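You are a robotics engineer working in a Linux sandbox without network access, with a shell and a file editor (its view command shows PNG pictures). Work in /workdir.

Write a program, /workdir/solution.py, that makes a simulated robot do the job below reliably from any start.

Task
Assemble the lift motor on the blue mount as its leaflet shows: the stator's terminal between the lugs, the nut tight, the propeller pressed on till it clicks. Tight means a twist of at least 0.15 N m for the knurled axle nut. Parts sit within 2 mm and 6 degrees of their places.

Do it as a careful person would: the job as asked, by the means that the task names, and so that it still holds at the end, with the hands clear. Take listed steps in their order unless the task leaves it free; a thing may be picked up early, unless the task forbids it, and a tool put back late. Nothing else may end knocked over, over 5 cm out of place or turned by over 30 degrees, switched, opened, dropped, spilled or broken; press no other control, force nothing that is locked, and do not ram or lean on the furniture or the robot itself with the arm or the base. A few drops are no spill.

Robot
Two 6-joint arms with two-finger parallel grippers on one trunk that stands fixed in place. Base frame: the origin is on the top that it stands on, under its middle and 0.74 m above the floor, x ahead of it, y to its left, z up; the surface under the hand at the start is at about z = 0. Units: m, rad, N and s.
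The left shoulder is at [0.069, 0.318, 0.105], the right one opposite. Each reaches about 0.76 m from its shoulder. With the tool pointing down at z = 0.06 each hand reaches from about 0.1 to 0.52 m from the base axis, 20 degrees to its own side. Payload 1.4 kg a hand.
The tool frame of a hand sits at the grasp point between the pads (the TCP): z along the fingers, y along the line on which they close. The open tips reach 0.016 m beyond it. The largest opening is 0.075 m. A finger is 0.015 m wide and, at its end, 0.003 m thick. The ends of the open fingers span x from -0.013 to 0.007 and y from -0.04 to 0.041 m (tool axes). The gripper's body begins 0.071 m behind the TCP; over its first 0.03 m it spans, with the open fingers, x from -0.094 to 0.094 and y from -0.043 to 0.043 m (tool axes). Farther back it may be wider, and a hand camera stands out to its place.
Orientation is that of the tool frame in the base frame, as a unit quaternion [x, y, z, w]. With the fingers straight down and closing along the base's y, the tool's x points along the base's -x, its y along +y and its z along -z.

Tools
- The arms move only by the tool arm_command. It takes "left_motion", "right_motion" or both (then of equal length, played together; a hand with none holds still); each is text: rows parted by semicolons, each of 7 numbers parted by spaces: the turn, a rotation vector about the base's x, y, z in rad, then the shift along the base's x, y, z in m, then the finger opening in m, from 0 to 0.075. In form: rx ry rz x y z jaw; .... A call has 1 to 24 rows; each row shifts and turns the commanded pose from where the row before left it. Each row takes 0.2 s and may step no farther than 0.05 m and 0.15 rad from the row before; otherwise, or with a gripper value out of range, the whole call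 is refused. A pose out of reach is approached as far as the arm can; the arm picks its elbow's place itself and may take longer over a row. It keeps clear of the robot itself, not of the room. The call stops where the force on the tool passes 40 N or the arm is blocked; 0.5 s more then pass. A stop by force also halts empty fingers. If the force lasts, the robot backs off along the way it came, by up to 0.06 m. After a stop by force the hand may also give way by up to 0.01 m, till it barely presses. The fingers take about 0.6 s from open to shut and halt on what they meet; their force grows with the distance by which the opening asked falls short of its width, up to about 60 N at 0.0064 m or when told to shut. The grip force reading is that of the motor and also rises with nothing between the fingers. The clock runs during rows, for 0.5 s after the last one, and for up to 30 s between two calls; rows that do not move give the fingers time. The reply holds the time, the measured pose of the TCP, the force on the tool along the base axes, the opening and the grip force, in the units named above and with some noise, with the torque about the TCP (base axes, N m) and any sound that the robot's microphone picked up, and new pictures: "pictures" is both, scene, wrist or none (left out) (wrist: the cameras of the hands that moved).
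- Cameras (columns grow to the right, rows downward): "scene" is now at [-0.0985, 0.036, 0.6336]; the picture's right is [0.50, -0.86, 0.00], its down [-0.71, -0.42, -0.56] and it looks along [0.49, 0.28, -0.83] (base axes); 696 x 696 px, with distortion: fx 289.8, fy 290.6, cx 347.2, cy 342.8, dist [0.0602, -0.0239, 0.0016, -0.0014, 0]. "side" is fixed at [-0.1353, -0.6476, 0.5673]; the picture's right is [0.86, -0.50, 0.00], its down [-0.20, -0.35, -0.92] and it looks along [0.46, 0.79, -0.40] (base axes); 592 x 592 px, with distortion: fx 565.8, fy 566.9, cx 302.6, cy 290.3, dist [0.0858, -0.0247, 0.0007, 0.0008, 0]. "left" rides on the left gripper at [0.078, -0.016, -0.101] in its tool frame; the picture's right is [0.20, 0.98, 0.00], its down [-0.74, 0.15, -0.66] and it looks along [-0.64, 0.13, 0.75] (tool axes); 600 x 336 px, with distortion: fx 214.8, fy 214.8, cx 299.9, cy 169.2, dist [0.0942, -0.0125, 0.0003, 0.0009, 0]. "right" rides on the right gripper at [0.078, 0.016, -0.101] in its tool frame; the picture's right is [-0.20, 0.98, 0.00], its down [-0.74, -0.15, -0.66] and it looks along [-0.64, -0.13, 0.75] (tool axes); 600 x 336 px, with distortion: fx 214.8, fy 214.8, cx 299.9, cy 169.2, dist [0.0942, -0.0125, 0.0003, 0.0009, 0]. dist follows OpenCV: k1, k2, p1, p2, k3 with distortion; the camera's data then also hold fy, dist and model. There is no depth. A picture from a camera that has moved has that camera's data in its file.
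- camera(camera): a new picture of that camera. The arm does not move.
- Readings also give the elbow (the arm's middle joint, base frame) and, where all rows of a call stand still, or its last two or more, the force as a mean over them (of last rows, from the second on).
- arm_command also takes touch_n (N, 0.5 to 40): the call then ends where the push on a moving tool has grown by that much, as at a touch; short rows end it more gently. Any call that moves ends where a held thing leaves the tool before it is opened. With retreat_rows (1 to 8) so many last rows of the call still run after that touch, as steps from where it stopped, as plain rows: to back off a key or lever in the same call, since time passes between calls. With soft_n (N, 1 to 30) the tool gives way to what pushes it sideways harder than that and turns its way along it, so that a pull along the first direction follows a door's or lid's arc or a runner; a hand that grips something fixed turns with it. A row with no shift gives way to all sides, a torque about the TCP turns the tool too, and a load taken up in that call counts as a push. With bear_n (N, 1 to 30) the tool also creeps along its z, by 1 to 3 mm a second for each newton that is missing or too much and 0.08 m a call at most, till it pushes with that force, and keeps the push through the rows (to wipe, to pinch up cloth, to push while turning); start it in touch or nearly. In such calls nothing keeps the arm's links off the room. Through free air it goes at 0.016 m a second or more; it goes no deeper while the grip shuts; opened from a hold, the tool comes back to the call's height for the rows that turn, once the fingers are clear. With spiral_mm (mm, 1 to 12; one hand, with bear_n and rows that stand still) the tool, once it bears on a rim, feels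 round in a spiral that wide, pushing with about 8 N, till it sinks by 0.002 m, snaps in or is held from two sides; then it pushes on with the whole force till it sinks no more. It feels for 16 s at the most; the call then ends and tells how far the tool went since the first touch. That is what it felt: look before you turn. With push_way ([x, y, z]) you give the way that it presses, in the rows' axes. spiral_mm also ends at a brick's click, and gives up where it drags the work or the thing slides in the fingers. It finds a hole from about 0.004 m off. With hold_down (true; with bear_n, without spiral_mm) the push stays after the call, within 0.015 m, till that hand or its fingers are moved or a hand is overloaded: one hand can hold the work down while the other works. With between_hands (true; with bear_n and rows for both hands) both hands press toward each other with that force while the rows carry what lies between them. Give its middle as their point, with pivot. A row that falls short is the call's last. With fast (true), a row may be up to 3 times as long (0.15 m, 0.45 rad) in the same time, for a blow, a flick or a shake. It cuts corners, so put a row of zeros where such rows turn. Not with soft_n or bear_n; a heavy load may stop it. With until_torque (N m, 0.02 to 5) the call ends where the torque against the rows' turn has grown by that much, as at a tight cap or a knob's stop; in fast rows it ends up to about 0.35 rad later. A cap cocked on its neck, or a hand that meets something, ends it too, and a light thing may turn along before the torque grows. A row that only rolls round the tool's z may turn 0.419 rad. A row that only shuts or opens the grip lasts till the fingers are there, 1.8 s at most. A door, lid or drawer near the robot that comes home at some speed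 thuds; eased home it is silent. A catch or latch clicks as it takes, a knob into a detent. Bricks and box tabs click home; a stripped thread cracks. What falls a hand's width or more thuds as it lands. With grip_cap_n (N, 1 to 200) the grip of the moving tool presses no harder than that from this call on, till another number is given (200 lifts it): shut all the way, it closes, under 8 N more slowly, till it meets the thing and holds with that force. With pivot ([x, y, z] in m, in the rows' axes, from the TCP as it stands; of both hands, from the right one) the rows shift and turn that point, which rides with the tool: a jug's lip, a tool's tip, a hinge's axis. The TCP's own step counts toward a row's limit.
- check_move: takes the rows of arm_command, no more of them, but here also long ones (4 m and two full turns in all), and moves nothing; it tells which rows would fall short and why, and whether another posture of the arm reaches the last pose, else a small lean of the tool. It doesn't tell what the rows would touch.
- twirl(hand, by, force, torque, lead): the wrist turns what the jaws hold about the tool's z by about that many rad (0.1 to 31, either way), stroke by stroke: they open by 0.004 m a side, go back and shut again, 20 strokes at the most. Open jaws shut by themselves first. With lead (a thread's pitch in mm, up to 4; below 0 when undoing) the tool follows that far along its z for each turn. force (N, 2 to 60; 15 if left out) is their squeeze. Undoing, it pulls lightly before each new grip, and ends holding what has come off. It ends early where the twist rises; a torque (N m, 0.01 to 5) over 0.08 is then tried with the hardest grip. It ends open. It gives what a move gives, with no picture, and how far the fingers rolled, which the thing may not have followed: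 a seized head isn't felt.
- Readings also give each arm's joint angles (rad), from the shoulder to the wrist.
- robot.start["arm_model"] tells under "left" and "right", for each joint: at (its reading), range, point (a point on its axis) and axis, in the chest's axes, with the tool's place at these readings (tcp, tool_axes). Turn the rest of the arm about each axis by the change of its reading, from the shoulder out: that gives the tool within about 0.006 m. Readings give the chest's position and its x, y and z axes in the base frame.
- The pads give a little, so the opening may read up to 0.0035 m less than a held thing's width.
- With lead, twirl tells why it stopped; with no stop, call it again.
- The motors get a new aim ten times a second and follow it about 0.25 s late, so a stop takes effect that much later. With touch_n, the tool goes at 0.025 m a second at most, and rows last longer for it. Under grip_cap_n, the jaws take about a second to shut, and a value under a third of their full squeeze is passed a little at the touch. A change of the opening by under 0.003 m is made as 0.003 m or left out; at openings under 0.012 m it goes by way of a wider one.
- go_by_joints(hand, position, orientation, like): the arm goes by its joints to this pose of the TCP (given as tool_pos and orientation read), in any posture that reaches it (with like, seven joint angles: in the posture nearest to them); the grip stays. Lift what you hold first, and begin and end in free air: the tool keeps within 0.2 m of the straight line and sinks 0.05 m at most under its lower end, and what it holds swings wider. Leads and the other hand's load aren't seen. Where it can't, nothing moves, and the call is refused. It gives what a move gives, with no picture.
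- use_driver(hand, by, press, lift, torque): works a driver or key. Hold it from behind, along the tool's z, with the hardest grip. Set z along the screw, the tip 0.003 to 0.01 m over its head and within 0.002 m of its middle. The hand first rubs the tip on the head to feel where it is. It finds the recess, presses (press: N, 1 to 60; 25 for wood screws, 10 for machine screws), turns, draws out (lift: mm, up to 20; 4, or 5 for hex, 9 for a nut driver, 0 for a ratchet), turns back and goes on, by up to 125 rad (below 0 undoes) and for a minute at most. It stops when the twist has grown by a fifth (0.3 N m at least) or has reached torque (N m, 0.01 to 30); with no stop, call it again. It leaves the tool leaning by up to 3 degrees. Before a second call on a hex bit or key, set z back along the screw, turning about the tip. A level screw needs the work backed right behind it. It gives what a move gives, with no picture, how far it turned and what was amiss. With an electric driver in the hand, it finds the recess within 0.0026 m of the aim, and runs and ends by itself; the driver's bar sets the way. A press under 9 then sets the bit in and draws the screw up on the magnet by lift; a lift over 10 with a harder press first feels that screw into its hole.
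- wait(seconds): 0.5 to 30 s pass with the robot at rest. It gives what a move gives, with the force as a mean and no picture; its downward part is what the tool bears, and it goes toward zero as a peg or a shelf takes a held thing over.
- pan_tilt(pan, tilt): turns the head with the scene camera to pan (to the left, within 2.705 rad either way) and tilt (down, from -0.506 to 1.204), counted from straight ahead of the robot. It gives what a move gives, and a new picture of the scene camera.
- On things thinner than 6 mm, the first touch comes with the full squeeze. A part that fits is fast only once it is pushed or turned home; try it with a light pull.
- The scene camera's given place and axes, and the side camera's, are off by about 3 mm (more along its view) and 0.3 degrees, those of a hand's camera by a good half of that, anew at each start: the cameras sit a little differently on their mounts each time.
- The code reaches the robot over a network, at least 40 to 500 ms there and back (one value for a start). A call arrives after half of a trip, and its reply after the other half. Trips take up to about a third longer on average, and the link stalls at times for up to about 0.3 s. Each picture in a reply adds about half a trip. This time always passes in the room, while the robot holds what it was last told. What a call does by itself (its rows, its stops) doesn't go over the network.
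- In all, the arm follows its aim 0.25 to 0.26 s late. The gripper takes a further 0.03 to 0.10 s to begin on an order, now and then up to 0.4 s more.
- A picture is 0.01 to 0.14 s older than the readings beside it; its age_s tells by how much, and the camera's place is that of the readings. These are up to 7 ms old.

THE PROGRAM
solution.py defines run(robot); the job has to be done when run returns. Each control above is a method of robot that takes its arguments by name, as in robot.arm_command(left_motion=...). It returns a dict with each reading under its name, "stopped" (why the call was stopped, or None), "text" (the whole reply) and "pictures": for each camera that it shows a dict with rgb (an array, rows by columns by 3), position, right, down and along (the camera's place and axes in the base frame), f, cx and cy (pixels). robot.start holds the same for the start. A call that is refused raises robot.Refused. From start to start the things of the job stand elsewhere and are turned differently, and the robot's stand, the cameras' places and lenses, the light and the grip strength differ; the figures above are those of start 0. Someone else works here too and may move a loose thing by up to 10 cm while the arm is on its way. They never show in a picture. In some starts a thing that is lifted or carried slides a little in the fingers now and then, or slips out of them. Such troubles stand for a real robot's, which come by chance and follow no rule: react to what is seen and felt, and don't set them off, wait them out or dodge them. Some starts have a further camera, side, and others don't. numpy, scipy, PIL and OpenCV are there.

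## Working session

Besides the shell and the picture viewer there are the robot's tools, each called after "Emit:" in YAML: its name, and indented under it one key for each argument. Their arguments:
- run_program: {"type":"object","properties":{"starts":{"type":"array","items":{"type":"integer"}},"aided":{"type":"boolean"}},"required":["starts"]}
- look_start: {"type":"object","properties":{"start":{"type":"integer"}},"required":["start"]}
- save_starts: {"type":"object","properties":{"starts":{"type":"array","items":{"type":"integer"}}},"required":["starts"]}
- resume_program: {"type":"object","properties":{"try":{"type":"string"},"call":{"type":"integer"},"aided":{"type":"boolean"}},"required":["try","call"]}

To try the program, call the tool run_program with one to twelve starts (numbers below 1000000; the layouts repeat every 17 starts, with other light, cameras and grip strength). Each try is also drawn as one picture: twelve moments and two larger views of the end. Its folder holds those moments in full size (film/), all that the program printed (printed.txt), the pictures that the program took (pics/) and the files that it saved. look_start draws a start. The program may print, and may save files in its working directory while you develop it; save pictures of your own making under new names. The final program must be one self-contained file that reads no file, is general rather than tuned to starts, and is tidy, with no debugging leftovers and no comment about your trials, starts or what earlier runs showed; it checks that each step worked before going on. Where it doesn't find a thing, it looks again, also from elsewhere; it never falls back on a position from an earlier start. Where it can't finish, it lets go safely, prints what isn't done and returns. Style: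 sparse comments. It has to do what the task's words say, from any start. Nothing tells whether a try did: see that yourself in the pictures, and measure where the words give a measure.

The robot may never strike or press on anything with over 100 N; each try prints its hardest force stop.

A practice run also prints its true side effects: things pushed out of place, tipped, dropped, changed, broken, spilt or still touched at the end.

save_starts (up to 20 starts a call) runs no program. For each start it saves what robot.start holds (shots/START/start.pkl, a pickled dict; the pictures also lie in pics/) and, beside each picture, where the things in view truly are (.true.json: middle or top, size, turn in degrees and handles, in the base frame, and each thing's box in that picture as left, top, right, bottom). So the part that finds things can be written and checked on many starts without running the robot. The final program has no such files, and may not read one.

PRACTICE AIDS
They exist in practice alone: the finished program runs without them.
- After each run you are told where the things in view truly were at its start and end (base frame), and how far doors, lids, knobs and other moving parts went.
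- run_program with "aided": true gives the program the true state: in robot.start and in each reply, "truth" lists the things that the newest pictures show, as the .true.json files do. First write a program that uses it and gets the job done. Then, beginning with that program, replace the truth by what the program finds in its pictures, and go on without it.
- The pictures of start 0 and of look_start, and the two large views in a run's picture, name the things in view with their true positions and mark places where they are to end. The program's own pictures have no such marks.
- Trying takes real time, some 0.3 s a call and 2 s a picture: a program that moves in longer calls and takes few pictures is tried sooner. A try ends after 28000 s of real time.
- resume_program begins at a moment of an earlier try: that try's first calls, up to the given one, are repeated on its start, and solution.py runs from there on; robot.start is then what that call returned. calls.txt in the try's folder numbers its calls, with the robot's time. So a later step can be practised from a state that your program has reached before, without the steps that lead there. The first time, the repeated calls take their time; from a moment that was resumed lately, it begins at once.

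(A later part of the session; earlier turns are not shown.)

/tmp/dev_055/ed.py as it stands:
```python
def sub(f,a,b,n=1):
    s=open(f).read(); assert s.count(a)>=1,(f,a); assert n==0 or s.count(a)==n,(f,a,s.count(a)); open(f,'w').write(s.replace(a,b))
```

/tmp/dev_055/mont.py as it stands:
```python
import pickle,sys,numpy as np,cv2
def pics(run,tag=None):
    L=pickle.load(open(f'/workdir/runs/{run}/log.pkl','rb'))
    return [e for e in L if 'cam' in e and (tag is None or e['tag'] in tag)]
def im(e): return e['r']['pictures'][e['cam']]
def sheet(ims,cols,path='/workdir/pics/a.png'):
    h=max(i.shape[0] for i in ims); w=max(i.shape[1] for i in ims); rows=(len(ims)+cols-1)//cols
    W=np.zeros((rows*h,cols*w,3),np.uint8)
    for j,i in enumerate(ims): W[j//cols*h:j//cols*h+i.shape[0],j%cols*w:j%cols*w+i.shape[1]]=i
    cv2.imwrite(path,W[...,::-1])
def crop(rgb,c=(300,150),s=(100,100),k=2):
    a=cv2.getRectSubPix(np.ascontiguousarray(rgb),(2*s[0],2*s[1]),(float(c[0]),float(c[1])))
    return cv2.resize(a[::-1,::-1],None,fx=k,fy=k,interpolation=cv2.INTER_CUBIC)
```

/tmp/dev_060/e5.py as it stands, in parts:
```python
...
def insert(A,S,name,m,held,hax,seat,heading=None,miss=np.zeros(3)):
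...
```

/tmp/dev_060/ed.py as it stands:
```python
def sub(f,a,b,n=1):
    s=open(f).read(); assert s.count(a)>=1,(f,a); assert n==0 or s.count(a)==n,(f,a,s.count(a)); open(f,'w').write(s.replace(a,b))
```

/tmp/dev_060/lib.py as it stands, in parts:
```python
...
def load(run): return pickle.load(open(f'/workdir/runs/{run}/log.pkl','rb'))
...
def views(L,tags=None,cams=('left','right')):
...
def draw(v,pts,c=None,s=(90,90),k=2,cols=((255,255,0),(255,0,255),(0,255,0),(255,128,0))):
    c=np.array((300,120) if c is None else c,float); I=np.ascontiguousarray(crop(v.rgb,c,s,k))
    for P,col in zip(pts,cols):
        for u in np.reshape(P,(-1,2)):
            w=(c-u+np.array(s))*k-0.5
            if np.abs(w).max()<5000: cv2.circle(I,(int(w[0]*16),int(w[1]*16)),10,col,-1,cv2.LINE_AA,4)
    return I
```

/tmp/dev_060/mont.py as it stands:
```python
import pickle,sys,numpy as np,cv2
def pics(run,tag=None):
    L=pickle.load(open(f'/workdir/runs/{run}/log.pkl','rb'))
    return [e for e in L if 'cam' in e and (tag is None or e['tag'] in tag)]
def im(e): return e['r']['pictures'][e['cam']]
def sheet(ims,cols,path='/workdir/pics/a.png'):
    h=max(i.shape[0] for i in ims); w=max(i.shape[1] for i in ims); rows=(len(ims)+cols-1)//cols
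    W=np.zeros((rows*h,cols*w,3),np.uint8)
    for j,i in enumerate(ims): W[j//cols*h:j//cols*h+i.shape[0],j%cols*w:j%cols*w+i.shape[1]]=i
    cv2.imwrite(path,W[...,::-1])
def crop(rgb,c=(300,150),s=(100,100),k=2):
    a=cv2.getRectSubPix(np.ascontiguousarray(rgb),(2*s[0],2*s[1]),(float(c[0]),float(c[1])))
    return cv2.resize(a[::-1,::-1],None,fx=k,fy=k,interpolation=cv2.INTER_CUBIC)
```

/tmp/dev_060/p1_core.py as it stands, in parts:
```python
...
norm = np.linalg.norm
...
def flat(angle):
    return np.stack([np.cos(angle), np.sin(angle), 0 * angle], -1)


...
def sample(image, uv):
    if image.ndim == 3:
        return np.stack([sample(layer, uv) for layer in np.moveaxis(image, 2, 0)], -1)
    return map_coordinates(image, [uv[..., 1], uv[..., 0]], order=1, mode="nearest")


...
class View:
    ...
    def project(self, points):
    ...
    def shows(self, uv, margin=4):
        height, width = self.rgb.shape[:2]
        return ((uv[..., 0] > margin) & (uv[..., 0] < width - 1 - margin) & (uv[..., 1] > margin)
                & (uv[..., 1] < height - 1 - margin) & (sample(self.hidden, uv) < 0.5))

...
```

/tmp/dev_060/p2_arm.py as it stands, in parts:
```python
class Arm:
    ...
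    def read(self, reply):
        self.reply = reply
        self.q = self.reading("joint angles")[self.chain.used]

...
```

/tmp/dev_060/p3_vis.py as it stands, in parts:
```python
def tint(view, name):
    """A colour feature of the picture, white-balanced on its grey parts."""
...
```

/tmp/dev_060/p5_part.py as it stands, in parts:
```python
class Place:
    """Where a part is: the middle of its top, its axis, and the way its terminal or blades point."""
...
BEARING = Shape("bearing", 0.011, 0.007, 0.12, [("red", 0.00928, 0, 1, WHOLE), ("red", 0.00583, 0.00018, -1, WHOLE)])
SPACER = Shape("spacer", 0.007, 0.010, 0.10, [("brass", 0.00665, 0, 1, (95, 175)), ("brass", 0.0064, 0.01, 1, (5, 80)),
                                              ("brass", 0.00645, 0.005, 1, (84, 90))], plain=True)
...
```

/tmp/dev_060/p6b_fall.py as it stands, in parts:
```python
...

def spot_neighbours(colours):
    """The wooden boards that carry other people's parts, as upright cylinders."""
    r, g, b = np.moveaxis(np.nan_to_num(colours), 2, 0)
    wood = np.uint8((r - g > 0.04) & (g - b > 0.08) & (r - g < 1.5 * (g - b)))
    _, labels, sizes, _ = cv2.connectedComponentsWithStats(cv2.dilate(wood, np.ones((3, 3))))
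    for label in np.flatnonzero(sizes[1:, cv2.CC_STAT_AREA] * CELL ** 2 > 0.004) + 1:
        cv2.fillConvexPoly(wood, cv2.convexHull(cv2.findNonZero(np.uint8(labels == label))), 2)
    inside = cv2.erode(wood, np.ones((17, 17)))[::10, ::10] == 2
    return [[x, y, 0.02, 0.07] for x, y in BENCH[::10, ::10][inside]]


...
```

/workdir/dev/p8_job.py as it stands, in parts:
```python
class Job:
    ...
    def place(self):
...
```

Emit:
run_program:
  starts: [215,216,217,218,219,220,221,222,223,224,225,226]
  aided: true

```text
start 215: the program ran to its end; ended at 636 s after 396 calls; force stops 0; side effects: none; picture: runs/060_start215/film.png
truly, at the start (base frame, m): ball bearing middle [0.199, 0.206, 0.022], turned 95.0 degrees; ball bearing middle [0.259, 0.211, 0.022], turned 95.0 degrees; brass bearing spacer middle [0.204, 0.151, 0.023], turned 95.0 degrees; copper-wound stator middle [0.282, 0.136, 0.019], turned -85.0 degrees; rotor bell middle [0.185, 0.086, 0.021], turned -152.0 degrees; knurled axle nut middle [0.38, 0.154, 0.018], turned -167.0 degrees; spinner propeller middle [0.26, 0.468, 0.02], turned 131.0 degrees; lift motor leaflet middle [0.542, 0.33, 0.133], turned -92.0 degrees; quadcopter leaflet middle [0.546, -0.37, 0.133], turned -90.0 degrees; quadcopter hub plate middle [0.275, -0.37, 0.024], turned -90.0 degrees; motor parts board middle [0.293, 0.169, 0.012], turned -85.0 degrees; top plate middle [0.412, -0.07, 0.023], turned 0.0 degrees; white motor arm middle [0.33, -0.07, 0.039], turned 90.0 degrees; arm board middle [0.297, -0.07, 0.009], turned -90.0 degrees; red motor arm middle [0.274, -0.07, 0.039], turned 90.0 degrees; white motor arm middle [0.218, -0.07, 0.039], turned 90.0 degrees
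truly, at the end (base frame, m): ball bearing middle [0.267, 0.35, 0.055], turned 96.0 degrees; ball bearing middle [0.267, 0.35, 0.038], turned 131.0 degrees; brass bearing spacer middle [0.267, 0.35, 0.047], turned 155.0 degrees; copper-wound stator middle [0.259, 0.35, 0.041], turned -90.0 degrees; rotor bell middle [0.266, 0.35, 0.051], turned -171.0 degrees; knurled axle nut middle [0.267, 0.35, 0.069], turned -66.0 degrees; spinner propeller middle [0.266, 0.35, 0.079], turned 90.0 degrees; quadcopter hub plate middle [0.275, -0.37, 0.024], turned -90.0 degrees; quadcopter leaflet middle [0.546, -0.37, 0.133], turned -90.0 degrees; flight controller middle [0.362, -0.615, 0.016], turned -90.0 degrees; clip-in battery middle [0.422, -0.612, 0.021], turned -90.0 degrees; orange push-on propeller middle [0.307, -0.675, 0.022], turned 0.0 degrees; green push-on propeller middle [0.257, -0.675, 0.022], turned 0.0 degrees; gold thumb nut middle [0.362, -0.677, 0.019], turned 90.0 degrees; propeller board middle [0.297, -0.675, 0.014], turned -90.0 degrees; nose camera middle [0.427, -0.671, 0.023], turned -90.0 degrees
The lift motor is assembled.
calls 395 clock [633.1] []

start 216: the program ran to its end; ended at 651 s after 426 calls; force stops 0; side effects: none; picture: runs/060_start216/film.png
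truly, at the start (base frame, m): ball bearing middle [0.202, -0.022, 0.022], turned 66.0 degrees; ball bearing middle [0.257, -0.046, 0.022], turned 66.0 degrees; brass bearing spacer middle [0.18, -0.072, 0.023], turned 66.0 degrees; copper-wound stator middle [0.27, -0.152, 0.019], turned -171.0 degrees; rotor bell middle [0.386, -0.065, 0.021], turned 3.0 degrees; knurled axle nut middle [0.352, -0.159, 0.018], turned -110.0 degrees; spinner propeller middle [0.372, 0.173, 0.02], turned 160.0 degrees; red motor arm middle [0.374, -0.37, 0.039], turned 90.0 degrees; white motor arm middle [0.43, -0.37, 0.039], turned 90.0 degrees; white motor arm middle [0.318, -0.37, 0.039], turned 90.0 degrees; arm board middle [0.397, -0.37, 0.009], turned -90.0 degrees; top plate middle [0.512, -0.37, 0.023], turned 0.0 degrees; red motor arm middle [0.262, -0.37, 0.039], turned 90.0 degrees; motor parts board middle [0.266, -0.099, 0.012], turned -114.0 degrees; lift motor leaflet middle [0.63, -0.032, 0.133], turned -87.0 degrees; quadcopter hub plate middle [0.375, -0.67, 0.024], turned -90.0 degrees
truly, at the end (base frame, m): ball bearing middle [0.367, 0.05, 0.055], turned 50.0 degrees; ball bearing middle [0.367, 0.05, 0.038], turned 59.0 degrees; brass bearing spacer middle [0.367, 0.05, 0.047], turned 50.0 degrees; copper-wound stator middle [0.359, 0.05, 0.041], turned -90.0 degrees; rotor bell middle [0.367, 0.051, 0.051], turned 16.0 degrees; knurled axle nut middle [0.367, 0.05, 0.069], turned -83.0 degrees; spinner propeller middle [0.367, 0.051, 0.079], turned 86.0 degrees; white motor arm middle [0.318, -0.37, 0.039], turned 90.0 degrees; red motor arm middle [0.374, -0.37, 0.039], turned 90.0 degrees; red motor arm middle [0.262, -0.37, 0.039], turned 90.0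 degrees; arm board middle [0.397, -0.37, 0.009], turned -90.0 degrees; white motor arm middle [0.43, -0.37, 0.039], turned 90.0 degrees; top plate middle [0.512, -0.37, 0.023], turned 0.0 degrees; quadcopter hub plate middle [0.375, -0.67, 0.024], turned -90.0 degrees; motor parts board middle [0.266, -0.099, 0.012], turned -114.0 degrees; red signal plug middle [-0.088, 0.311, 0.007], turned 0.0 degrees
The lift motor is assembled.
calls 424 clock [645.0] []

start 217: the program ran to its end; ended at 886 s after 442 calls; force stops 0; side effects: none; picture: runs/060_start217/film.png
truly, at the start (base frame, m): ball bearing middle [0.273, -0.097, 0.022], turned 72.0 degrees; ball bearing middle [0.33, -0.115, 0.022], turned 72.0 degrees; brass bearing spacer middle [0.256, -0.15, 0.023], turned 72.0 degrees; copper-wound stator middle [0.354, -0.213, 0.019], turned 151.0 degrees; rotor bell middle [0.101, -0.148, 0.014], turned 122.0 degrees; knurled axle nut middle [0.412, -0.236, 0.018], turned 72.0 degrees; spinner propeller middle [0.263, 0.176, 0.02], turned 82.0 degrees; white motor arm middle [0.38, -0.42, 0.039], turned 90.0 degrees; red motor arm middle [0.324, -0.42, 0.039], turned 90.0 degrees; top plate middle [0.462, -0.42, 0.023], turned 0.0 degrees; motor parts board middle [0.345, -0.167, 0.012], turned -108.0 degrees; arm board middle [0.347, -0.42, 0.009], turned -90.0 degrees; white motor arm middle [0.268, -0.42, 0.039], turned 90.0 degrees; red motor arm middle [0.212, -0.42, 0.039], turned 90.0 degrees; lift motor leaflet middle [0.596, 0.0, 0.133], turned -90.0 degrees; quadcopter hub plate middle [0.325, -0.72, 0.024], turned -90.0 degrees
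truly, at the end (base frame, m): ball bearing middle [0.333, -0.07, 0.004], turned -56.0 degrees; ball bearing middle [0.317, 0.0, 0.039], turned 91.0 degrees; brass bearing spacer middle [0.317, 0.0, 0.047], turned 77.0 degrees; copper-wound stator middle [0.354, -0.214, 0.019], turned 151.0 degrees; rotor bell middle [0.101, -0.148, 0.014], turned 122.0 degrees; knurled axle nut middle [0.413, -0.236, 0.018], turned 72.0 degrees; spinner propeller middle [0.263, 0.176, 0.02], turned 82.0 degrees; red motor arm middle [0.324, -0.42, 0.039], turned 90.0 degrees; white motor arm middle [0.268, -0.42, 0.039], turned 90.0 degrees; white motor arm middle [0.38, -0.42, 0.039], turned 90.0 degrees; arm board middle [0.347, -0.42, 0.009], turned -90.0 degrees; red motor arm middle [0.212, -0.42, 0.039], turned 90.0 degrees; top plate middle [0.462, -0.42, 0.023], turned 0.0 degrees; motor parts board middle [0.345, -0.168, 0.012], turned -108.0 degrees; quadcopter hub plate middle [0.325, -0.72, 0.024], turned -90.0 degrees; quadcopter leaflet middle [0.596, -0.72, 0.133], turned -90.0 degrees
Traceback (most recent call last):
  File "solution.py", line 1958, in run
    job.assemble()
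    ~~~~~~~~~~~~^^
  File "solution.py", line 1938, in assemble
    raise Trouble(f"{step.shape.name}: {reason}")
<run_path>.Trouble: bearing: the fingers don't get round it
Not done: bearing, stator, bell, nut, propeller (bearing: the fingers don't get round it).
calls 440 clock [878.4] ["   ! 99 arm_command ['stopped in row 4 (right hand): the held thing left the tool; the com", '99 MISHAP it slipped out of the fingers', "121 MISHAP the fingers don't get round it", "140 MISHAP the fingers don't get round it", "161 MISHAP the fingers don't get round it", "208 MISHAP the fingers didn't close on it", "233 MISHAP the fingers didn't close on it", "294 MISHAP the fingers don't get round it", "333 MISHAP the fingers don't get round it", "382 MISHAP it isn't in sight", "400 MISHAP the fingers don't get round it", "419 MISHAP the fingers don't get round it"]

start 218: the program ran to its end; ended at 704 s after 397 calls; force stops 0; side effects: none; picture: runs/060_start218/film.png
truly, at the start (base frame, m): ball bearing middle [0.182, -0.076, 0.022], turned 92.0 degrees; ball bearing middle [0.242, -0.074, 0.022], turned 92.0 degrees; brass bearing spacer middle [0.184, -0.131, 0.023], turned 92.0 degrees; copper-wound stator middle [0.262, -0.15, 0.019], turned -88.0 degrees; rotor bell middle [0.509, -0.137, 0.014], turned -65.0 degrees; knurled axle nut middle [0.348, -0.116, 0.018], turned 61.0 degrees; spinner propeller middle [0.322, 0.2, 0.02], turned 120.0 degrees; red motor arm middle [0.374, -0.37, 0.039], turned 90.0 degrees; white motor arm middle [0.43, -0.37, 0.039], turned 90.0 degrees; white motor arm middle [0.318, -0.37, 0.039], turned 90.0 degrees; arm board middle [0.397, -0.37, 0.009], turned -90.0 degrees; top plate middle [0.512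, -0.37, 0.023], turned 0.0 degrees; red motor arm middle [0.262, -0.37, 0.039], turned 90.0 degrees; motor parts board middle [0.273, -0.118, 0.012], turned -88.0 degrees; lift motor leaflet middle [0.647, 0.163, 0.133], turned -91.0 degrees; quadcopter hub plate middle [0.375, -0.67, 0.024], turned -90.0 degrees
truly, at the end (base frame, m): ball bearing middle [0.367, 0.05, 0.038], turned 80.0 degrees; ball bearing middle [0.367, 0.05, 0.055], turned 88.0 degrees; brass bearing spacer middle [0.367, 0.05, 0.047], turned 86.0 degrees; copper-wound stator middle [0.359, 0.05, 0.041], turned -90.0 degrees; rotor bell middle [0.366, 0.05, 0.051], turned -10.0 degrees; knurled axle nut middle [0.367, 0.05, 0.069], turned 74.0 degrees; spinner propeller middle [0.366, 0.05, 0.079], turned 88.0 degrees; white motor arm middle [0.318, -0.37, 0.039], turned 90.0 degrees; red motor arm middle [0.374, -0.37, 0.039], turned 90.0 degrees; red motor arm middle [0.262, -0.37, 0.039], turned 90.0 degrees; white motor arm middle [0.43, -0.37, 0.039], turned 90.0 degrees; arm board middle [0.397, -0.37, 0.009], turned -90.0 degrees; top plate middle [0.512, -0.37, 0.023], turned 0.0 degrees; quadcopter hub plate middle [0.375, -0.67, 0.024], turned -90.0 degrees; motor parts board middle [0.273, -0.118, 0.012], turned -88.0 degrees; red signal plug middle [-0.088, 0.311, 0.007], turned 0.0 degrees
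The lift motor is assembled.
calls 396 clock [698.6] []

start 219: the program ran to its end; ended at 803 s after 425 calls; force stops 0; side effects: none; picture: runs/060_start219/film.png
truly, at the start (base frame, m): ball bearing middle [0.291, -0.095, 0.022], turned 95.0 degrees; ball bearing middle [0.351, -0.09, 0.022], turned 95.0 degrees; brass bearing spacer middle [0.296, -0.15, 0.023], turned 95.0 degrees; copper-wound stator middle [0.375, -0.165, 0.019], turned -85.0 degrees; rotor bell middle [0.115, -0.103, 0.014], turned -39.0 degrees; knurled axle nut middle [0.479, -0.149, 0.018], turned 161.0 degrees; spinner propeller middle [0.315, 0.205, 0.02], turned -110.0 degrees; red motor arm middle [0.374, -0.37, 0.039], turned 90.0 degrees; white motor arm middle [0.43, -0.37, 0.039], turned 90.0 degrees; white motor arm middle [0.318, -0.37, 0.039], turned 90.0 degrees; arm board middle [0.397, -0.37, 0.009], turned -90.0 degrees; top plate middle [0.512, -0.37, 0.023], turned 0.0 degrees; red motor arm middle [0.262, -0.37, 0.039], turned 90.0 degrees; motor parts board middle [0.385, -0.132, 0.012], turned -85.0 degrees; lift motor leaflet middle [0.637, 0.019, 0.133], turned -89.0 degrees; quadcopter hub plate middle [0.375, -0.67, 0.024], turned -90.0 degrees
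truly, at the end (base frame, m): ball bearing middle [0.367, 0.05, 0.055], turned 102.0 degrees; ball bearing middle [0.367, 0.05, 0.038], turned 111.0 degrees; brass bearing spacer middle [0.367, 0.05, 0.047], turned 116.0 degrees; copper-wound stator middle [0.359, 0.05, 0.041], turned -91.0 degrees; rotor bell middle [0.366, 0.05, 0.051], turned -63.0 degrees; knurled axle nut middle [0.367, 0.05, 0.069], turned -153.0 degrees; spinner propeller middle [0.366, 0.05, 0.079], turned -93.0 degrees; white motor arm middle [0.318, -0.37, 0.039], turned 90.0 degrees; red motor arm middle [0.262, -0.37, 0.039], turned 90.0 degrees; red motor arm middle [0.374, -0.37, 0.039], turned 90.0 degrees; arm board middle [0.397, -0.37, 0.009], turned -90.0 degrees; white motor arm middle [0.43, -0.37, 0.039], turned 90.0 degrees; top plate middle [0.512, -0.37, 0.023], turned 0.0 degrees; motor parts board middle [0.385, -0.133, 0.012], turned -85.0 degrees; quadcopter hub plate middle [0.375, -0.67, 0.024], turned -90.0 degrees; red signal plug middle [-0.088, 0.311, 0.007], turned 0.0 degrees
The lift motor is assembled.
calls 424 clock [797.4] []

start 220: the program ran to its end; ended at 645 s after 389 calls; force stops 0; side effects: none; picture: runs/060_start220/film.png
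truly, at the start (base frame, m): ball bearing middle [0.165, 0.244, 0.022], turned 85.0 degrees; ball bearing middle [0.225, 0.239, 0.022], turned 85.0 degrees; brass bearing spacer middle [0.161, 0.189, 0.023], turned 85.0 degrees; copper-wound stator middle [0.236, 0.161, 0.019], turned -95.0 degrees; rotor bell middle [0.338, 0.398, 0.018], turned -59.0 degrees; knurled axle nut middle [0.332, 0.14, 0.018], turned 85.0 degrees; spinner propeller middle [0.22, 0.511, 0.02], turned -98.0 degrees; quadcopter leaflet middle [0.546, -0.32, 0.133], turned -90.0 degrees; lift motor leaflet middle [0.539, 0.375, 0.133], turned -90.0 degrees; quadcopter hub plate middle [0.275, -0.32, 0.024], turned -90.0 degrees; motor parts board middle [0.251, 0.192, 0.012], turned -95.0 degrees; clip-in battery middle [0.422, -0.562, 0.021], turned -90.0 degrees; flight controller middle [0.362, -0.565, 0.016], turned -90.0 degrees; top plate middle [0.412, -0.02, 0.023], turned 0.0 degrees; white motor arm middle [0.33, -0.02, 0.039], turned 90.0 degrees; arm board middle [0.297, -0.02, 0.009], turned -90.0 degrees
truly, at the end (base frame, m): ball bearing middle [0.267, 0.4, 0.055], turned 64.0 degrees; ball bearing middle [0.267, 0.4, 0.038], turned 165.0 degrees; brass bearing spacer middle [0.267, 0.4, 0.047], turned -153.0 degrees; copper-wound stator middle [0.258, 0.4, 0.041], turned -89.0 degrees; rotor bell middle [0.267, 0.4, 0.051], turned -30.0 degrees; knurled axle nut middle [0.267, 0.4, 0.069], turned -174.0 degrees; spinner propeller middle [0.267, 0.4, 0.079], turned -90.0 degrees; quadcopter hub plate middle [0.275, -0.32, 0.024], turned -90.0 degrees; flight controller middle [0.362, -0.565, 0.016], turned -90.0 degrees; clip-in battery middle [0.422, -0.562,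 0.021], turned -90.0 degrees; quadcopter leaflet middle [0.546, -0.32, 0.133], turned -90.0 degrees; orange push-on propeller middle [0.307, -0.625, 0.022], turned 0.0 degrees; green push-on propeller middle [0.257, -0.625, 0.022], turned 0.0 degrees; gold thumb nut middle [0.362, -0.627, 0.019], turned 90.0 degrees; propeller board middle [0.297, -0.625, 0.014], turned -90.0 degrees; green push-on propeller middle [0.207, -0.625, 0.022], turned 0.0 degrees
The lift motor is assembled.
calls 387 clock [641.4] ['   ! 58 arm_command ["left hand out of reach, approached as far as the arm can: row 3 (row']

start 221: the program ran to its end; ended at 774 s after 393 calls; force stops 0; side effects: none; picture: runs/060_start221/film.png
truly, at the start (base frame, m): ball bearing middle [0.211, 0.18, 0.022], turned 98.0 degrees; ball bearing middle [0.27, 0.188, 0.022], turned 98.0 degrees; brass bearing spacer middle [0.218, 0.126, 0.023], turned 98.0 degrees; copper-wound stator middle [0.3, 0.125, 0.019], turned 79.0 degrees; rotor bell middle [0.188, 0.401, 0.014], turned 139.0 degrees; knurled axle nut middle [0.396, 0.115, 0.018], turned 98.0 degrees; spinner propeller middle [0.303, 0.545, 0.02], turned -76.0 degrees; quadcopter hub plate middle [0.325, -0.37, 0.024], turned -90.0 degrees; quadcopter leaflet middle [0.596, -0.37, 0.133], turned -90.0 degrees; white motor arm middle [0.38, -0.07, 0.039], turned 90.0 degrees; arm board middle [0.347, -0.07, 0.009], turned -90.0 degrees; top plate middle [0.462, -0.07, 0.023], turned 0.0 degrees; red motor arm middle [0.324, -0.07, 0.039], turned 90.0 degrees; white motor arm middle [0.268, -0.07, 0.039], turned 90.0 degrees; red motor arm middle [0.212, -0.07, 0.039], turned 90.0 degrees; flight controller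 middle [0.412, -0.615, 0.016], turned -90.0 degrees
truly, at the end (base frame, m): ball bearing middle [0.317, 0.35, 0.055], turned 149.0 degrees; ball bearing middle [0.317, 0.35, 0.038], turned 136.0 degrees; brass bearing spacer middle [0.317, 0.35, 0.047], turned 158.0 degrees; copper-wound stator middle [0.309, 0.35, 0.041], turned -90.0 degrees; rotor bell middle [0.316, 0.35, 0.051], turned 64.0 degrees; knurled axle nut middle [0.317, 0.35, 0.069], turned -175.0 degrees; spinner propeller middle [0.316, 0.35, 0.079], turned -91.0 degrees; quadcopter hub plate middle [0.325, -0.37, 0.024], turned -90.0 degrees; quadcopter leaflet middle [0.596, -0.37, 0.133], turned -90.0 degrees; clip-in battery middle [0.472, -0.612, 0.021], turned -90.0 degrees; green push-on propeller middle [0.307, -0.675, 0.022], turned 0.0 degrees; orange push-on propeller middle [0.357, -0.675, 0.022], turned 0.0 degrees; green push-on propeller middle [0.257, -0.675, 0.022], turned 0.0 degrees; propeller board middle [0.347, -0.675, 0.014], turned -90.0 degrees; orange push-on propeller middle [0.207, -0.675, 0.022], turned 0.0 degrees; arm board middle [0.347, -0.07, 0.009], turned -90.0 degrees
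The lift motor is assembled.
calls 392 clock [770.1] []

start 222: the program ran to its end; ended at 698 s after 450 calls; force stops 0; side effects: none; picture: runs/060_start222/film.png
truly, at the start (base frame, m): ball bearing middle [0.235, -0.082, 0.022], turned 69.0 degrees; ball bearing middle [0.292, -0.103, 0.022], turned 69.0 degrees; brass bearing spacer middle [0.216, -0.134, 0.023], turned 69.0 degrees; copper-wound stator middle [0.28, -0.181, 0.019], turned -111.0 degrees; rotor bell middle [0.434, -0.067, 0.014], turned -126.0 degrees; knurled axle nut middle [0.363, -0.202, 0.018], turned -50.0 degrees; spinner propeller middle [0.348, 0.217, 0.02], turned 49.0 degrees; red motor arm middle [0.374, -0.37, 0.039], turned 90.0 degrees; white motor arm middle [0.43, -0.37, 0.039], turned 90.0 degrees; white motor arm middle [0.318, -0.37, 0.039], turned 90.0 degrees; arm board middle [0.397, -0.37, 0.009], turned -90.0 degrees; top plate middle [0.512, -0.37, 0.023], turned 0.0 degrees; red motor arm middle [0.262, -0.37, 0.039], turned 90.0 degrees; motor parts board middle [0.304, -0.156, 0.012], turned -111.0 degrees; lift motor leaflet middle [0.612, 0.005, 0.133], turned -92.0 degrees; quadcopter hub plate middle [0.375, -0.67, 0.024], turned -90.0 degrees
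truly, at the end (base frame, m): ball bearing middle [0.367, 0.05, 0.055], turned 65.0 degrees; ball bearing middle [0.367, 0.05, 0.038], turned 80.0 degrees; brass bearing spacer middle [0.367, 0.05, 0.047], turned 72.0 degrees; copper-wound stator middle [0.359, 0.05, 0.041], turned -90.0 degrees; rotor bell middle [0.366, 0.05, 0.051], turned -86.0 degrees; knurled axle nut middle [0.367, 0.05, 0.069], turned -16.0 degrees; spinner propeller middle [0.366, 0.05, 0.079], turned 87.0 degrees; white motor arm middle [0.318, -0.37, 0.039], turned 90.0 degrees; red motor arm middle [0.262, -0.37, 0.039], turned 90.0 degrees; red motor arm middle [0.374, -0.37, 0.039], turned 90.0 degrees; arm board middle [0.397, -0.37, 0.009], turned -90.0 degrees; white motor arm middle [0.43, -0.37, 0.039], turned 90.0 degrees; top plate middle [0.512, -0.37, 0.023], turned 0.0 degrees; motor parts board middle [0.304, -0.156, 0.012], turned -111.0 degrees; quadcopter hub plate middle [0.375, -0.67, 0.024], turned -90.0 degrees; red signal plug middle [-0.088, 0.311, 0.007], turned 0.0 degrees
The lift motor is assembled.
calls 449 clock [693.5] []

start 223: the program ran to its end; ended at 710 s after 391 calls; force stops 0; side effects: none; picture: runs/060_start223/film.png
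truly, at the start (base frame, m): ball bearing middle [0.206, 0.204, 0.022], turned 62.0 degrees; ball bearing middle [0.259, 0.176, 0.022], turned 62.0 degrees; brass bearing spacer middle [0.181, 0.156, 0.023], turned 62.0 degrees; copper-wound stator middle [0.248, 0.108, 0.019], turned 60.0 degrees; rotor bell middle [0.113, 0.04, 0.014], turned -107.0 degrees; knurled axle nut middle [0.352, 0.089, 0.018], turned -149.0 degrees; spinner propeller middle [0.318, 0.389, 0.02], turned 54.0 degrees; lift motor leaflet middle [0.579, 0.343, 0.133], turned -88.0 degrees; quadcopter hub plate middle [0.325, -0.42, 0.024], turned -90.0 degrees; white motor arm middle [0.38, -0.12, 0.039], turned 90.0 degrees; arm board middle [0.347, -0.12, 0.009], turned -90.0 degrees; top plate middle [0.462, -0.12, 0.023], turned 0.0 degrees; red motor arm middle [0.324, -0.12, 0.039], turned 90.0 degrees; quadcopter leaflet middle [0.596, -0.42, 0.133], turned -90.0 degrees; white motor arm middle [0.268, -0.12, 0.039], turned 90.0 degrees; motor parts board middle [0.265, 0.123, 0.012], turned -118.0 degrees
truly, at the end (base frame, m): ball bearing middle [0.317, 0.3, 0.055], turned 146.0 degrees; ball bearing middle [0.317, 0.3, 0.038], turned 91.0 degrees; brass bearing spacer middle [0.317, 0.3, 0.047], turned 150.0 degrees; copper-wound stator middle [0.309, 0.3, 0.041], turned -90.0 degrees; rotor bell middle [0.316, 0.3, 0.051], turned -32.0 degrees; knurled axle nut middle [0.317, 0.3, 0.069], turned -110.0 degrees; spinner propeller middle [0.316, 0.3, 0.079], turned 89.0 degrees; quadcopter hub plate middle [0.325, -0.42, 0.024], turned -90.0 degrees; quadcopter leaflet middle [0.596, -0.42, 0.133], turned -90.0 degrees; arm board middle [0.347, -0.12, 0.009], turned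 -90.0 degrees; red motor arm middle [0.324, -0.12, 0.039], turned 90.0 degrees; white motor arm middle [0.268, -0.12, 0.039], turned 90.0 degrees; white motor arm middle [0.38, -0.12, 0.039], turned 90.0 degrees; flight controller middle [0.412, -0.665, 0.016], turned -90.0 degrees; red motor arm middle [0.212, -0.12, 0.039], turned 90.0 degrees; top plate middle [0.462, -0.12, 0.023], turned 0.0 degrees
The lift motor is assembled.
calls 390 clock [705.7] []

start 224: the program ran to its end; ended at 705 s after 453 calls; force stops 0; side effects: none; picture: runs/060_start224/film.png
truly, at the start (base frame, m): ball bearing middle [0.307, -0.085, 0.022], turned 93.0 degrees; ball bearing middle [0.367, -0.083, 0.022], turned 93.0 degrees; brass bearing spacer middle [0.31, -0.14, 0.023], turned 93.0 degrees; copper-wound stator middle [0.388, -0.159, 0.019], turned -87.0 degrees; rotor bell middle [0.194, -0.111, 0.014], turned -178.0 degrees; knurled axle nut middle [0.486, -0.167, 0.018], turned 93.0 degrees; spinner propeller middle [0.241, 0.139, 0.02], turned -66.0 degrees; red motor arm middle [0.374, -0.37, 0.039], turned 90.0 degrees; white motor arm middle [0.43, -0.37, 0.039], turned 90.0 degrees; white motor arm middle [0.318, -0.37, 0.039], turned 90.0 degrees; arm board middle [0.397, -0.37, 0.009], turned -90.0 degrees; top plate middle [0.512, -0.37, 0.023], turned 0.0 degrees; red motor arm middle [0.262, -0.37, 0.039], turned 90.0 degrees; motor parts board middle [0.399, -0.126, 0.012], turned -87.0 degrees; lift motor leaflet middle [0.64, 0.013, 0.133], turned -91.0 degrees; quadcopter hub plate middle [0.375, -0.67, 0.024], turned -90.0 degrees
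truly, at the end (base frame, m): ball bearing middle [0.367, 0.05, 0.055], turned 98.0 degrees; ball bearing middle [0.367, 0.05, 0.038], turned 108.0 degrees; brass bearing spacer middle [0.367, 0.05, 0.047], turned 117.0 degrees; copper-wound stator middle [0.358, 0.05, 0.041], turned -90.0 degrees; rotor bell middle [0.367, 0.05, 0.051], turned 175.0 degrees; knurled axle nut middle [0.367, 0.05, 0.069], turned 144.0 degrees; spinner propeller middle [0.367, 0.05, 0.079], turned -93.0 degrees; white motor arm middle [0.318, -0.37, 0.039], turned 90.0 degrees; red motor arm middle [0.374, -0.37, 0.039], turned 90.0 degrees; red motor arm middle [0.262, -0.37, 0.039], turned 90.0 degrees; white motor arm middle [0.43, -0.37, 0.039], turned 90.0 degrees; arm board middle [0.397, -0.37, 0.009], turned -90.0 degrees; top plate middle [0.512, -0.37, 0.023], turned 0.0 degrees; quadcopter hub plate middle [0.375, -0.67, 0.024], turned -90.0 degrees; motor parts board middle [0.399, -0.126, 0.012], turned -87.0 degrees; red signal plug middle [-0.088, 0.311, 0.007], turned 0.0 degrees
The lift motor is assembled.
calls 451 clock [698.6] []

start 225: the program ran to its end; ended at 680 s after 435 calls; force stops 0; side effects: none; picture: runs/060_start225/film.png
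truly, at the start (base frame, m): ball bearing middle [0.259, -0.103, 0.022], turned 95.0 degrees; ball bearing middle [0.318, -0.097, 0.022], turned 95.0 degrees; brass bearing spacer middle [0.264, -0.158, 0.023], turned 95.0 degrees; copper-wound stator middle [0.359, -0.187, 0.019], turned 96.0 degrees; rotor bell middle [0.493, -0.141, 0.019], turned -3.0 degrees; knurled axle nut middle [0.42, -0.163, 0.018], turned 6.0 degrees; spinner propeller middle [0.427, 0.141, 0.02], turned -151.0 degrees; red motor arm middle [0.374, -0.37, 0.039], turned 90.0 degrees; white motor arm middle [0.43, -0.37, 0.039], turned 90.0 degrees; white motor arm middle [0.318, -0.37, 0.039], turned 90.0 degrees; arm board middle [0.397, -0.37, 0.009], turned -90.0 degrees; top plate middle [0.512, -0.37, 0.023], turned 0.0 degrees; red motor arm middle [0.262, -0.37, 0.039], turned 90.0 degrees; motor parts board middle [0.352, -0.139, 0.012], turned -85.0 degrees; lift motor leaflet middle [0.64, 0.038, 0.133], turned -90.0 degrees; quadcopter hub plate middle [0.375, -0.67, 0.024], turned -90.0 degrees
truly, at the end (base frame, m): ball bearing middle [0.367, 0.05, 0.055], turned 98.0 degrees; ball bearing middle [0.367, 0.05, 0.038], turned 106.0 degrees; brass bearing spacer middle [0.367, 0.05, 0.047], turned 116.0 degrees; copper-wound stator middle [0.358, 0.05, 0.041], turned -90.0 degrees; rotor bell middle [0.367, 0.051, 0.051], turned 45.0 degrees; knurled axle nut middle [0.367, 0.05, 0.069], turned 4.0 degrees; spinner propeller middle [0.367, 0.051, 0.079], turned -91.0 degrees; white motor arm middle [0.318, -0.37, 0.039], turned 90.0 degrees; red motor arm middle [0.374, -0.37, 0.039], turned 90.0 degrees; red motor arm middle [0.262, -0.37, 0.039], turned 90.0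 degrees; white motor arm middle [0.43, -0.37, 0.039], turned 90.0 degrees; arm board middle [0.397, -0.37, 0.009], turned -90.0 degrees; top plate middle [0.512, -0.37, 0.023], turned 0.0 degrees; motor parts board middle [0.352, -0.139, 0.012], turned -85.0 degrees; quadcopter hub plate middle [0.375, -0.67, 0.024], turned -90.0 degrees; quadcopter leaflet middle [0.646, -0.67, 0.133], turned -90.0 degrees
The lift motor is assembled.
calls 434 clock [675.3] ["213 MISHAP it isn't where it was"]

start 226: the program ran to its end; ended at 664 s after 369 calls; force stops 0; side effects: none; picture: runs/060_start226/film.png
truly, at the start (base frame, m): ball bearing middle [0.13, 0.178, 0.022], turned 75.0 degrees; ball bearing middle [0.188, 0.163, 0.022], turned 75.0 degrees; brass bearing spacer middle [0.116, 0.125, 0.023], turned 75.0 degrees; copper-wound stator middle [0.174, 0.083, 0.019], turned 160.0 degrees; rotor bell middle [0.322, 0.175, 0.019], turned 40.0 degrees; knurled axle nut middle [0.301, 0.056, 0.018], turned -24.0 degrees; spinner propeller middle [0.269, 0.403, 0.02], turned -119.0 degrees; lift motor leaflet middle [0.527, 0.217, 0.133], turned -91.0 degrees; quadcopter leaflet middle [0.546, -0.42, 0.133], turned -90.0 degrees; top plate middle [0.412, -0.12, 0.023], turned 0.0 degrees; quadcopter hub plate middle [0.275, -0.42, 0.024], turned -90.0 degrees; white motor arm middle [0.33, -0.12, 0.039], turned 90.0 degrees; arm board middle [0.297, -0.12, 0.009], turned -90.0 degrees; red motor arm middle [0.274, -0.12, 0.039], turned 90.0 degrees; white motor arm middle [0.218, -0.12, 0.039], turned 90.0 degrees; motor parts board middle [0.205, 0.111, 0.012], turned -105.0 degrees
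truly, at the end (base frame, m): ball bearing middle [0.267, 0.3, 0.055], turned 120.0 degrees; brass bearing spacer middle [0.267, 0.3, 0.047], turned 112.0 degrees; copper-wound stator middle [0.259, 0.3, 0.041], turned -90.0 degrees; rotor bell middle [0.266, 0.3, 0.051], turned 111.0 degrees; knurled axle nut middle [0.267, 0.3, 0.069], turned 22.0 degrees; spinner propeller middle [0.266, 0.3, 0.079], turned -90.0 degrees; quadcopter hub plate middle [0.275, -0.42, 0.024], turned -90.0 degrees; quadcopter leaflet middle [0.546, -0.42, 0.133], turned -90.0 degrees; arm board middle [0.297, -0.12, 0.009], turned -90.0 degrees; flight controller middle [0.362, -0.665, 0.016], turned -90.0 degrees; white motor arm middle [0.33, -0.12, 0.039], turned 90.0 degrees; red motor arm middle [0.274, -0.12, 0.039], turned 90.0 degrees; clip-in battery middle [0.422, -0.662, 0.021], turned -90.0 degrees; white motor arm middle [0.218, -0.12, 0.039], turned 90.0 degrees; top plate middle [0.412, -0.12, 0.023], turned 0.0 degrees; red motor arm middle [0.162, -0.12, 0.039], turned 90.0 degrees
The lift motor is assembled.
calls 368 clock [660.4] []
```

```bash
cd /workdir/runs; awk '$1>=96 && $1<=240' 060_start217/notes.txt | cut -c1-150 | grep -v "^   !" | head -120; cat > /tmp/v.py <<'EOF'
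import sys; sys.path.insert(0,'/workdir/dev')
from lib import *
L=load('060_start217'); arms,V=views(L)
ims=[]
for v in V:
    if v.i in range(112,142) and ('measure' in v.tag or 'inspect' in v.tag): ims.append(crop(v.rgb,(300,130),(130,100),1.5 if 0 else 1)); print(v.i,v.tag)
sheet(ims,5)
EOF
python /tmp/v.py
```

```text
99 MISHAP it slipped out of the fingers
99 == bearing 1
110 lies 0.778 [337.4 -67.9 2.0] 0.000 0.000 T(333 -70 z0-7 t180 y-56.0)
112 inspect 1 0.981 [338.3 -68.0 5.2] None T(333 -70 z0-7 t180 y-56.0)
112 plan right 0.870 0.030 1.000 0.000
115 measure 1.000 [336.3 -65.3 5.4] [-0.1 0.2] None T(333 -70 z0-7 t180 y-56.0)
115  miss [-1.2 3.8 1.6]
117 measure 1.000 [336.4 -64.8 4.9] [0.0 0.3] None T(333 -70 z0-7 t180 y-56.0)
117  miss [-0.3 0.4 1.8]
119 measure 1.000 [336.6 -64.8 4.4] [0.1 0.5] None T(333 -70 z0-7 t180 y-56.0)
119  miss [2.0 2.5 -9.1]
121 measure 1.000 [337.2 -65.8 4.0] [0.3 0.7] None T(333 -70 z0-7 t180 y-56.0)
121  miss [1.9 2.6 -9.2]
121 MISHAP the fingers don't get round it
121 == bearing 2
131 lies 0.788 [337.4 -67.9 0.0] 7.448 90.000 T(333 -70 z0-7 t180 y-56.0)
133 inspect 1 1.000 [338.2 -66.6 3.7] None T(333 -70 z0-7 t180 y-56.0)
133 plan right 2.205 0.030 -0.200 -0.200
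136 measure 1.000 [337.0 -66.8 5.3] [-0.2 0.1] None T(333 -70 z0-7 t180 y-56.0)
136  miss [-1.0 0.5 5.8]
138 measure 1.000 [336.9 -65.8 4.2] [-0.2 0.1] None T(333 -70 z0-7 t180 y-56.0)
138  miss [0.4 1.5 -8.9]
140 measure 1.000 [336.8 -65.6 3.9] [-0.0 0.1] None T(333 -70 z0-7 t180 y-56.0)
140  miss [0.5 1.6 -9.0]
140 MISHAP the fingers don't get round it
140 == bearing 3
150 lies 0.795 [338.0 -67.3 0.0] 0.000 0.000 T(333 -70 z0-7 t180 y-56.0)
152 inspect 1 1.000 [338.2 -66.4 3.5] None T(333 -70 z0-7 t180 y-56.0)
152 plan right 6.185 0.150 1.600 -0.200
155 measure 1.000 [335.5 -64.1 3.9] [0.2 -0.1] None T(333 -70 z0-7 t180 y-56.0)
155  miss [-3.8 1.9 4.6]
157 measure 1.000 [335.2 -64.6 4.4] [0.5 -0.2] None T(333 -70 z0-7 t180 y-56.0)
157  miss [-0.1 0.8 4.2]
159 measure 1.000 [335.7 -64.4 3.8] [0.8 -0.1] None T(333 -70 z0-7 t180 y-56.0)
159  miss [0.9 1.7 -9.3]
161 measure 1.000 [336.4 -65.3 3.6] [1.4 -0.2] None T(333 -70 z0-7 t180 y-56.0)
161  miss [0.8 1.6 -9.3]
161 MISHAP the fingers don't get round it
161 == bearing 4
171 lies 0.317 [235.1 -134.6 18.0] 90.000 167.448 T(333 -70 z0-7 t180 y-56.0)
177 lies 0.346 [358.6 -93.4 24.0] 75.146 67.620 T(333 -70 z0-7 t180 y-56.0)
185 lies 0.404 [266.7 -68.6 6.0] 52.139 77.143 T(333 -70 z0-7 t180 y-56.0)
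194 lies 0.221 [394.0 -90.0 32.0] 108.862 77.143 T(333 -70 z0-7 t180 y-56.0)
200 lies 0.425 [489.9 -77.9 28.0] 59.588 0.000 T(333 -70 z0-7 t180 y-56.0)
200 new 0.603
201 overturn right 8.064 [487.0 -77.9 33.4] -0.480 0.330 [193.5 34.0 14.6] -1.610 0.770
204 again 0.339 [0.3 3.8 -0.2]
206 reach [0.3 0.2 -3.0] T(333 -70 z0-7 t180 y-56.0) [489.9 -77.9 28.0]
208 grip 0.000
208 MISHAP the fingers didn't close on it
208 == bearing 5
219 lies 0.324 [241.6 -110.0 24.0] 82.573 167.491 T(333 -70 z0-7 t180 y-56.0)
225 lies 0.401 [341.1 -89.6 2.0] 58.636 72.711 T(333 -70 z0-7 t180 y-56.0)
225 new 0.145
226 overturn right 9.522 [340.5 -91.8 7.6] 0.630 0.220 [187.5 -83.5 14.6] 1.320 0.770
229 again 0.416 [-8.3 16.8 9.6]
231 reach [0.5 -6.7 6.4] T(333 -70 z0-7 t180 y-56.0) [341.1 -89.6 2.0]
233 grip 0.000
233 MISHAP the fingers didn't close on it
233 == bearing 6
112 bearing:hover<inspect<find<<module><_run_code
115 bearing:measure<settle<straddle<take<<module>
117 bearing:measure<settle<straddle<take<<module>
119 bearing:measure<settle<straddle<take<<module>
121 bearing:measure<settle<straddle<take<<module>
133 bearing:hover<inspect<find<<module><_run_code
136 bearing:measure<settle<straddle<take<<module>
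138 bearing:measure<settle<straddle<take<<module>
140 bearing:measure<settle<straddle<take<<module>
```

View /workdir/pics/a.png

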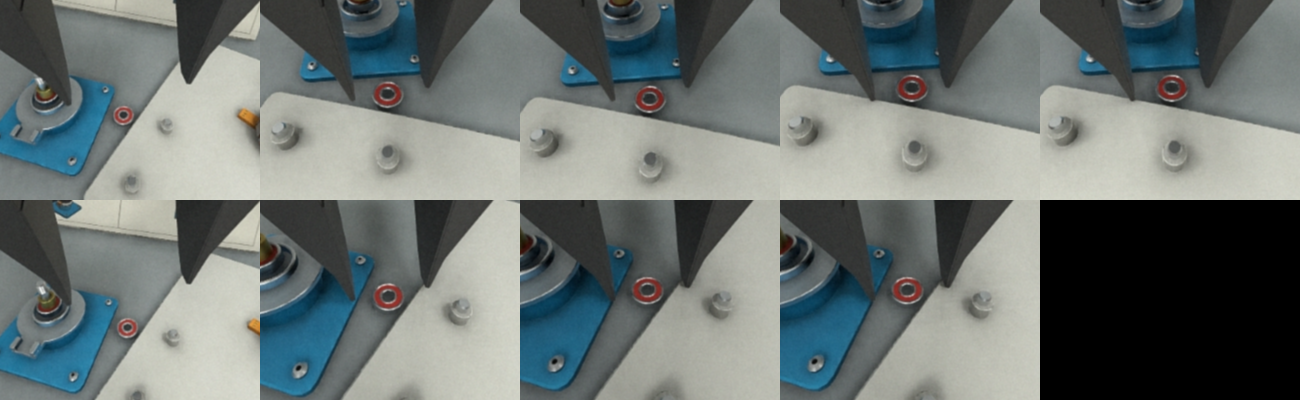

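```bash
cd /workdir/dev; cat > /tmp/ed1.py <<'EOF'
import sys; sys.path.insert(0,'/workdir/dev')
from ed import sub
sub('p6b_fall.py','''def spot_neighbours(colours):''','''def unevenness(view, shape, place, heading):
    """How patchy the ground looks where the fingers would come down beside a part."""
    along = np.outer([1, -1], shape.radius + np.linspace(0.005, 0.018, 6)).reshape(-1, 1, 1)
    across = np.linspace(-0.008, 0.008, 5)[:, None]
    uv = view.project(place.top + flat(heading + np.pi / 2) * along + flat(heading) * across)
    shown = view.shows(uv)
    colours = sample(tint(view, "any"), uv)[shown]
    return 0.1 * (1 - shown.mean()) + (norm(colours.std(0)) if shown.any() else 0)


def spot_neighbours(colours):''')
EOF
python /tmp/ed1.py; cat > /tmp/v.py <<'EOF'
import sys; sys.path.insert(0,'/workdir/dev')
from lib import *
import glob,re,os
ims=[]
for d in sorted(glob.glob('/workdir/runs/0[3-6]*')):
    if not os.path.exists(d+'/notes.txt'): continue
    ls=open(d+'/notes.txt').read().split('\n'); run=d.split('/')[-1]
    want=[(int(b.split()[0]),np.array([float(x) for x in re.search(r'\[(.*?)\]',b).group(1).split()])/1000) for a,b in zip(ls,ls[1:]) if ' lies ' in a and ' inspect 1 ' in b]
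    if not want: continue
    L=load(run); want=[(i,p) for i,p in want if L[i]['tag'].startswith(('bearing','spacer')) and p[2]<0.014][:3 if '217' in run else 1]
    if not want: continue
    arms,V=views(L)
    for i,p in want:
        v=[v for v in V if v.i==i][0]; sh=BEARING if v.tag.startswith('b') else SPACER
        hs=np.radians(np.arange(0,180,10)); u=np.array([unevenness(v,sh,Place(p),h) for h in hs]); h=hs[u.argmin()]
        print(run,i,(u*100).round().astype(int))
        ims.append(draw(v,[v.project(p+np.outer(np.linspace(-.026,.026,14),flat(h+np.pi/2)))],v.project(p),(55,50),2))
sheet(ims[-18:],6)
EOF
python /tmp/v.py
```

```text
030_start70 39 [ 8 10 11 11 10 10  6  4  4  5 10 16 18 19 18 15 10  8]
030_start71 82 [ 9  9  9  9  9  9  8  8  8  7  7  7  7  8  9  9 10 10]
030_start72 49 [13 13 11  9  8  5  5  5  6  5  5  7  7  8  8  9 11 12]
030_start73 236 [6 5 5 4 4 4 4 3 3 3 3 4 4 5 6 7 7 7]
032_start103 65 [26 28 28 25 21 16  6  4  5  5  6  7  8 17 21 24 27 27]
032_start104 148 [29 25 20 14 11  8  6  6  8 16 21 24 27 30 32 33 33 31]
032_start106 86 [12 12 11 10  9  8  6  5  5  6  6  7  8  9 10 11 11 12]
032_start111 54 [11 10  9  8  8  7  6  5  5  6  7  7  8  9 10 11 11 11]
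048_start178 91 [ 7  6  6  8 12 14 15 16 16 14 13 11 10 10  9  9  8  7]
055_start2 124 [26 26 26 25 23 21 19 14 17 15 14 15 17 20 22 24 25 26]
055_start4 121 [12 12 12 12 11 10  9  8  7  6  6  7  8  9 10 10 11 12]
055_start6 83 [25 25 24 22 19 13 12 10  7  5  6  8  9 10 11 19 23 24]
055_start7 231 [31 29 27 25 21 18 15  7  4  5  8 15 17 20 24 27 29 30]
055_start8 94 [20 19 17 16 14 11 10  8  6  5  6  8  9 11 15 19 20 20]
055_start9 189 [ 8  6  5  4  4  3  3  3  3  4  4  5  6  7  9  9 10  9]
057_start206 118 [25 24 21 17 12  8  6 10 13 17 21 23 24 24 23 24 25 25]
058_start8 117 [26 25 24 21 18 14  7  5  5  6  7  9 13 17 20 23 25 26]
060_start217 112 [37 37 34 31 25 19 12  7  8 12 16 20 25 30 33 35 37 37]
060_start217 133 [38 37 35 31 26 20 13  7  8 11 16 20 25 30 34 36 38 38]
060_start217 152 [39 38 35 31 26 20 12  7  8 11 15 20 25 30 34 37 38 39]
```

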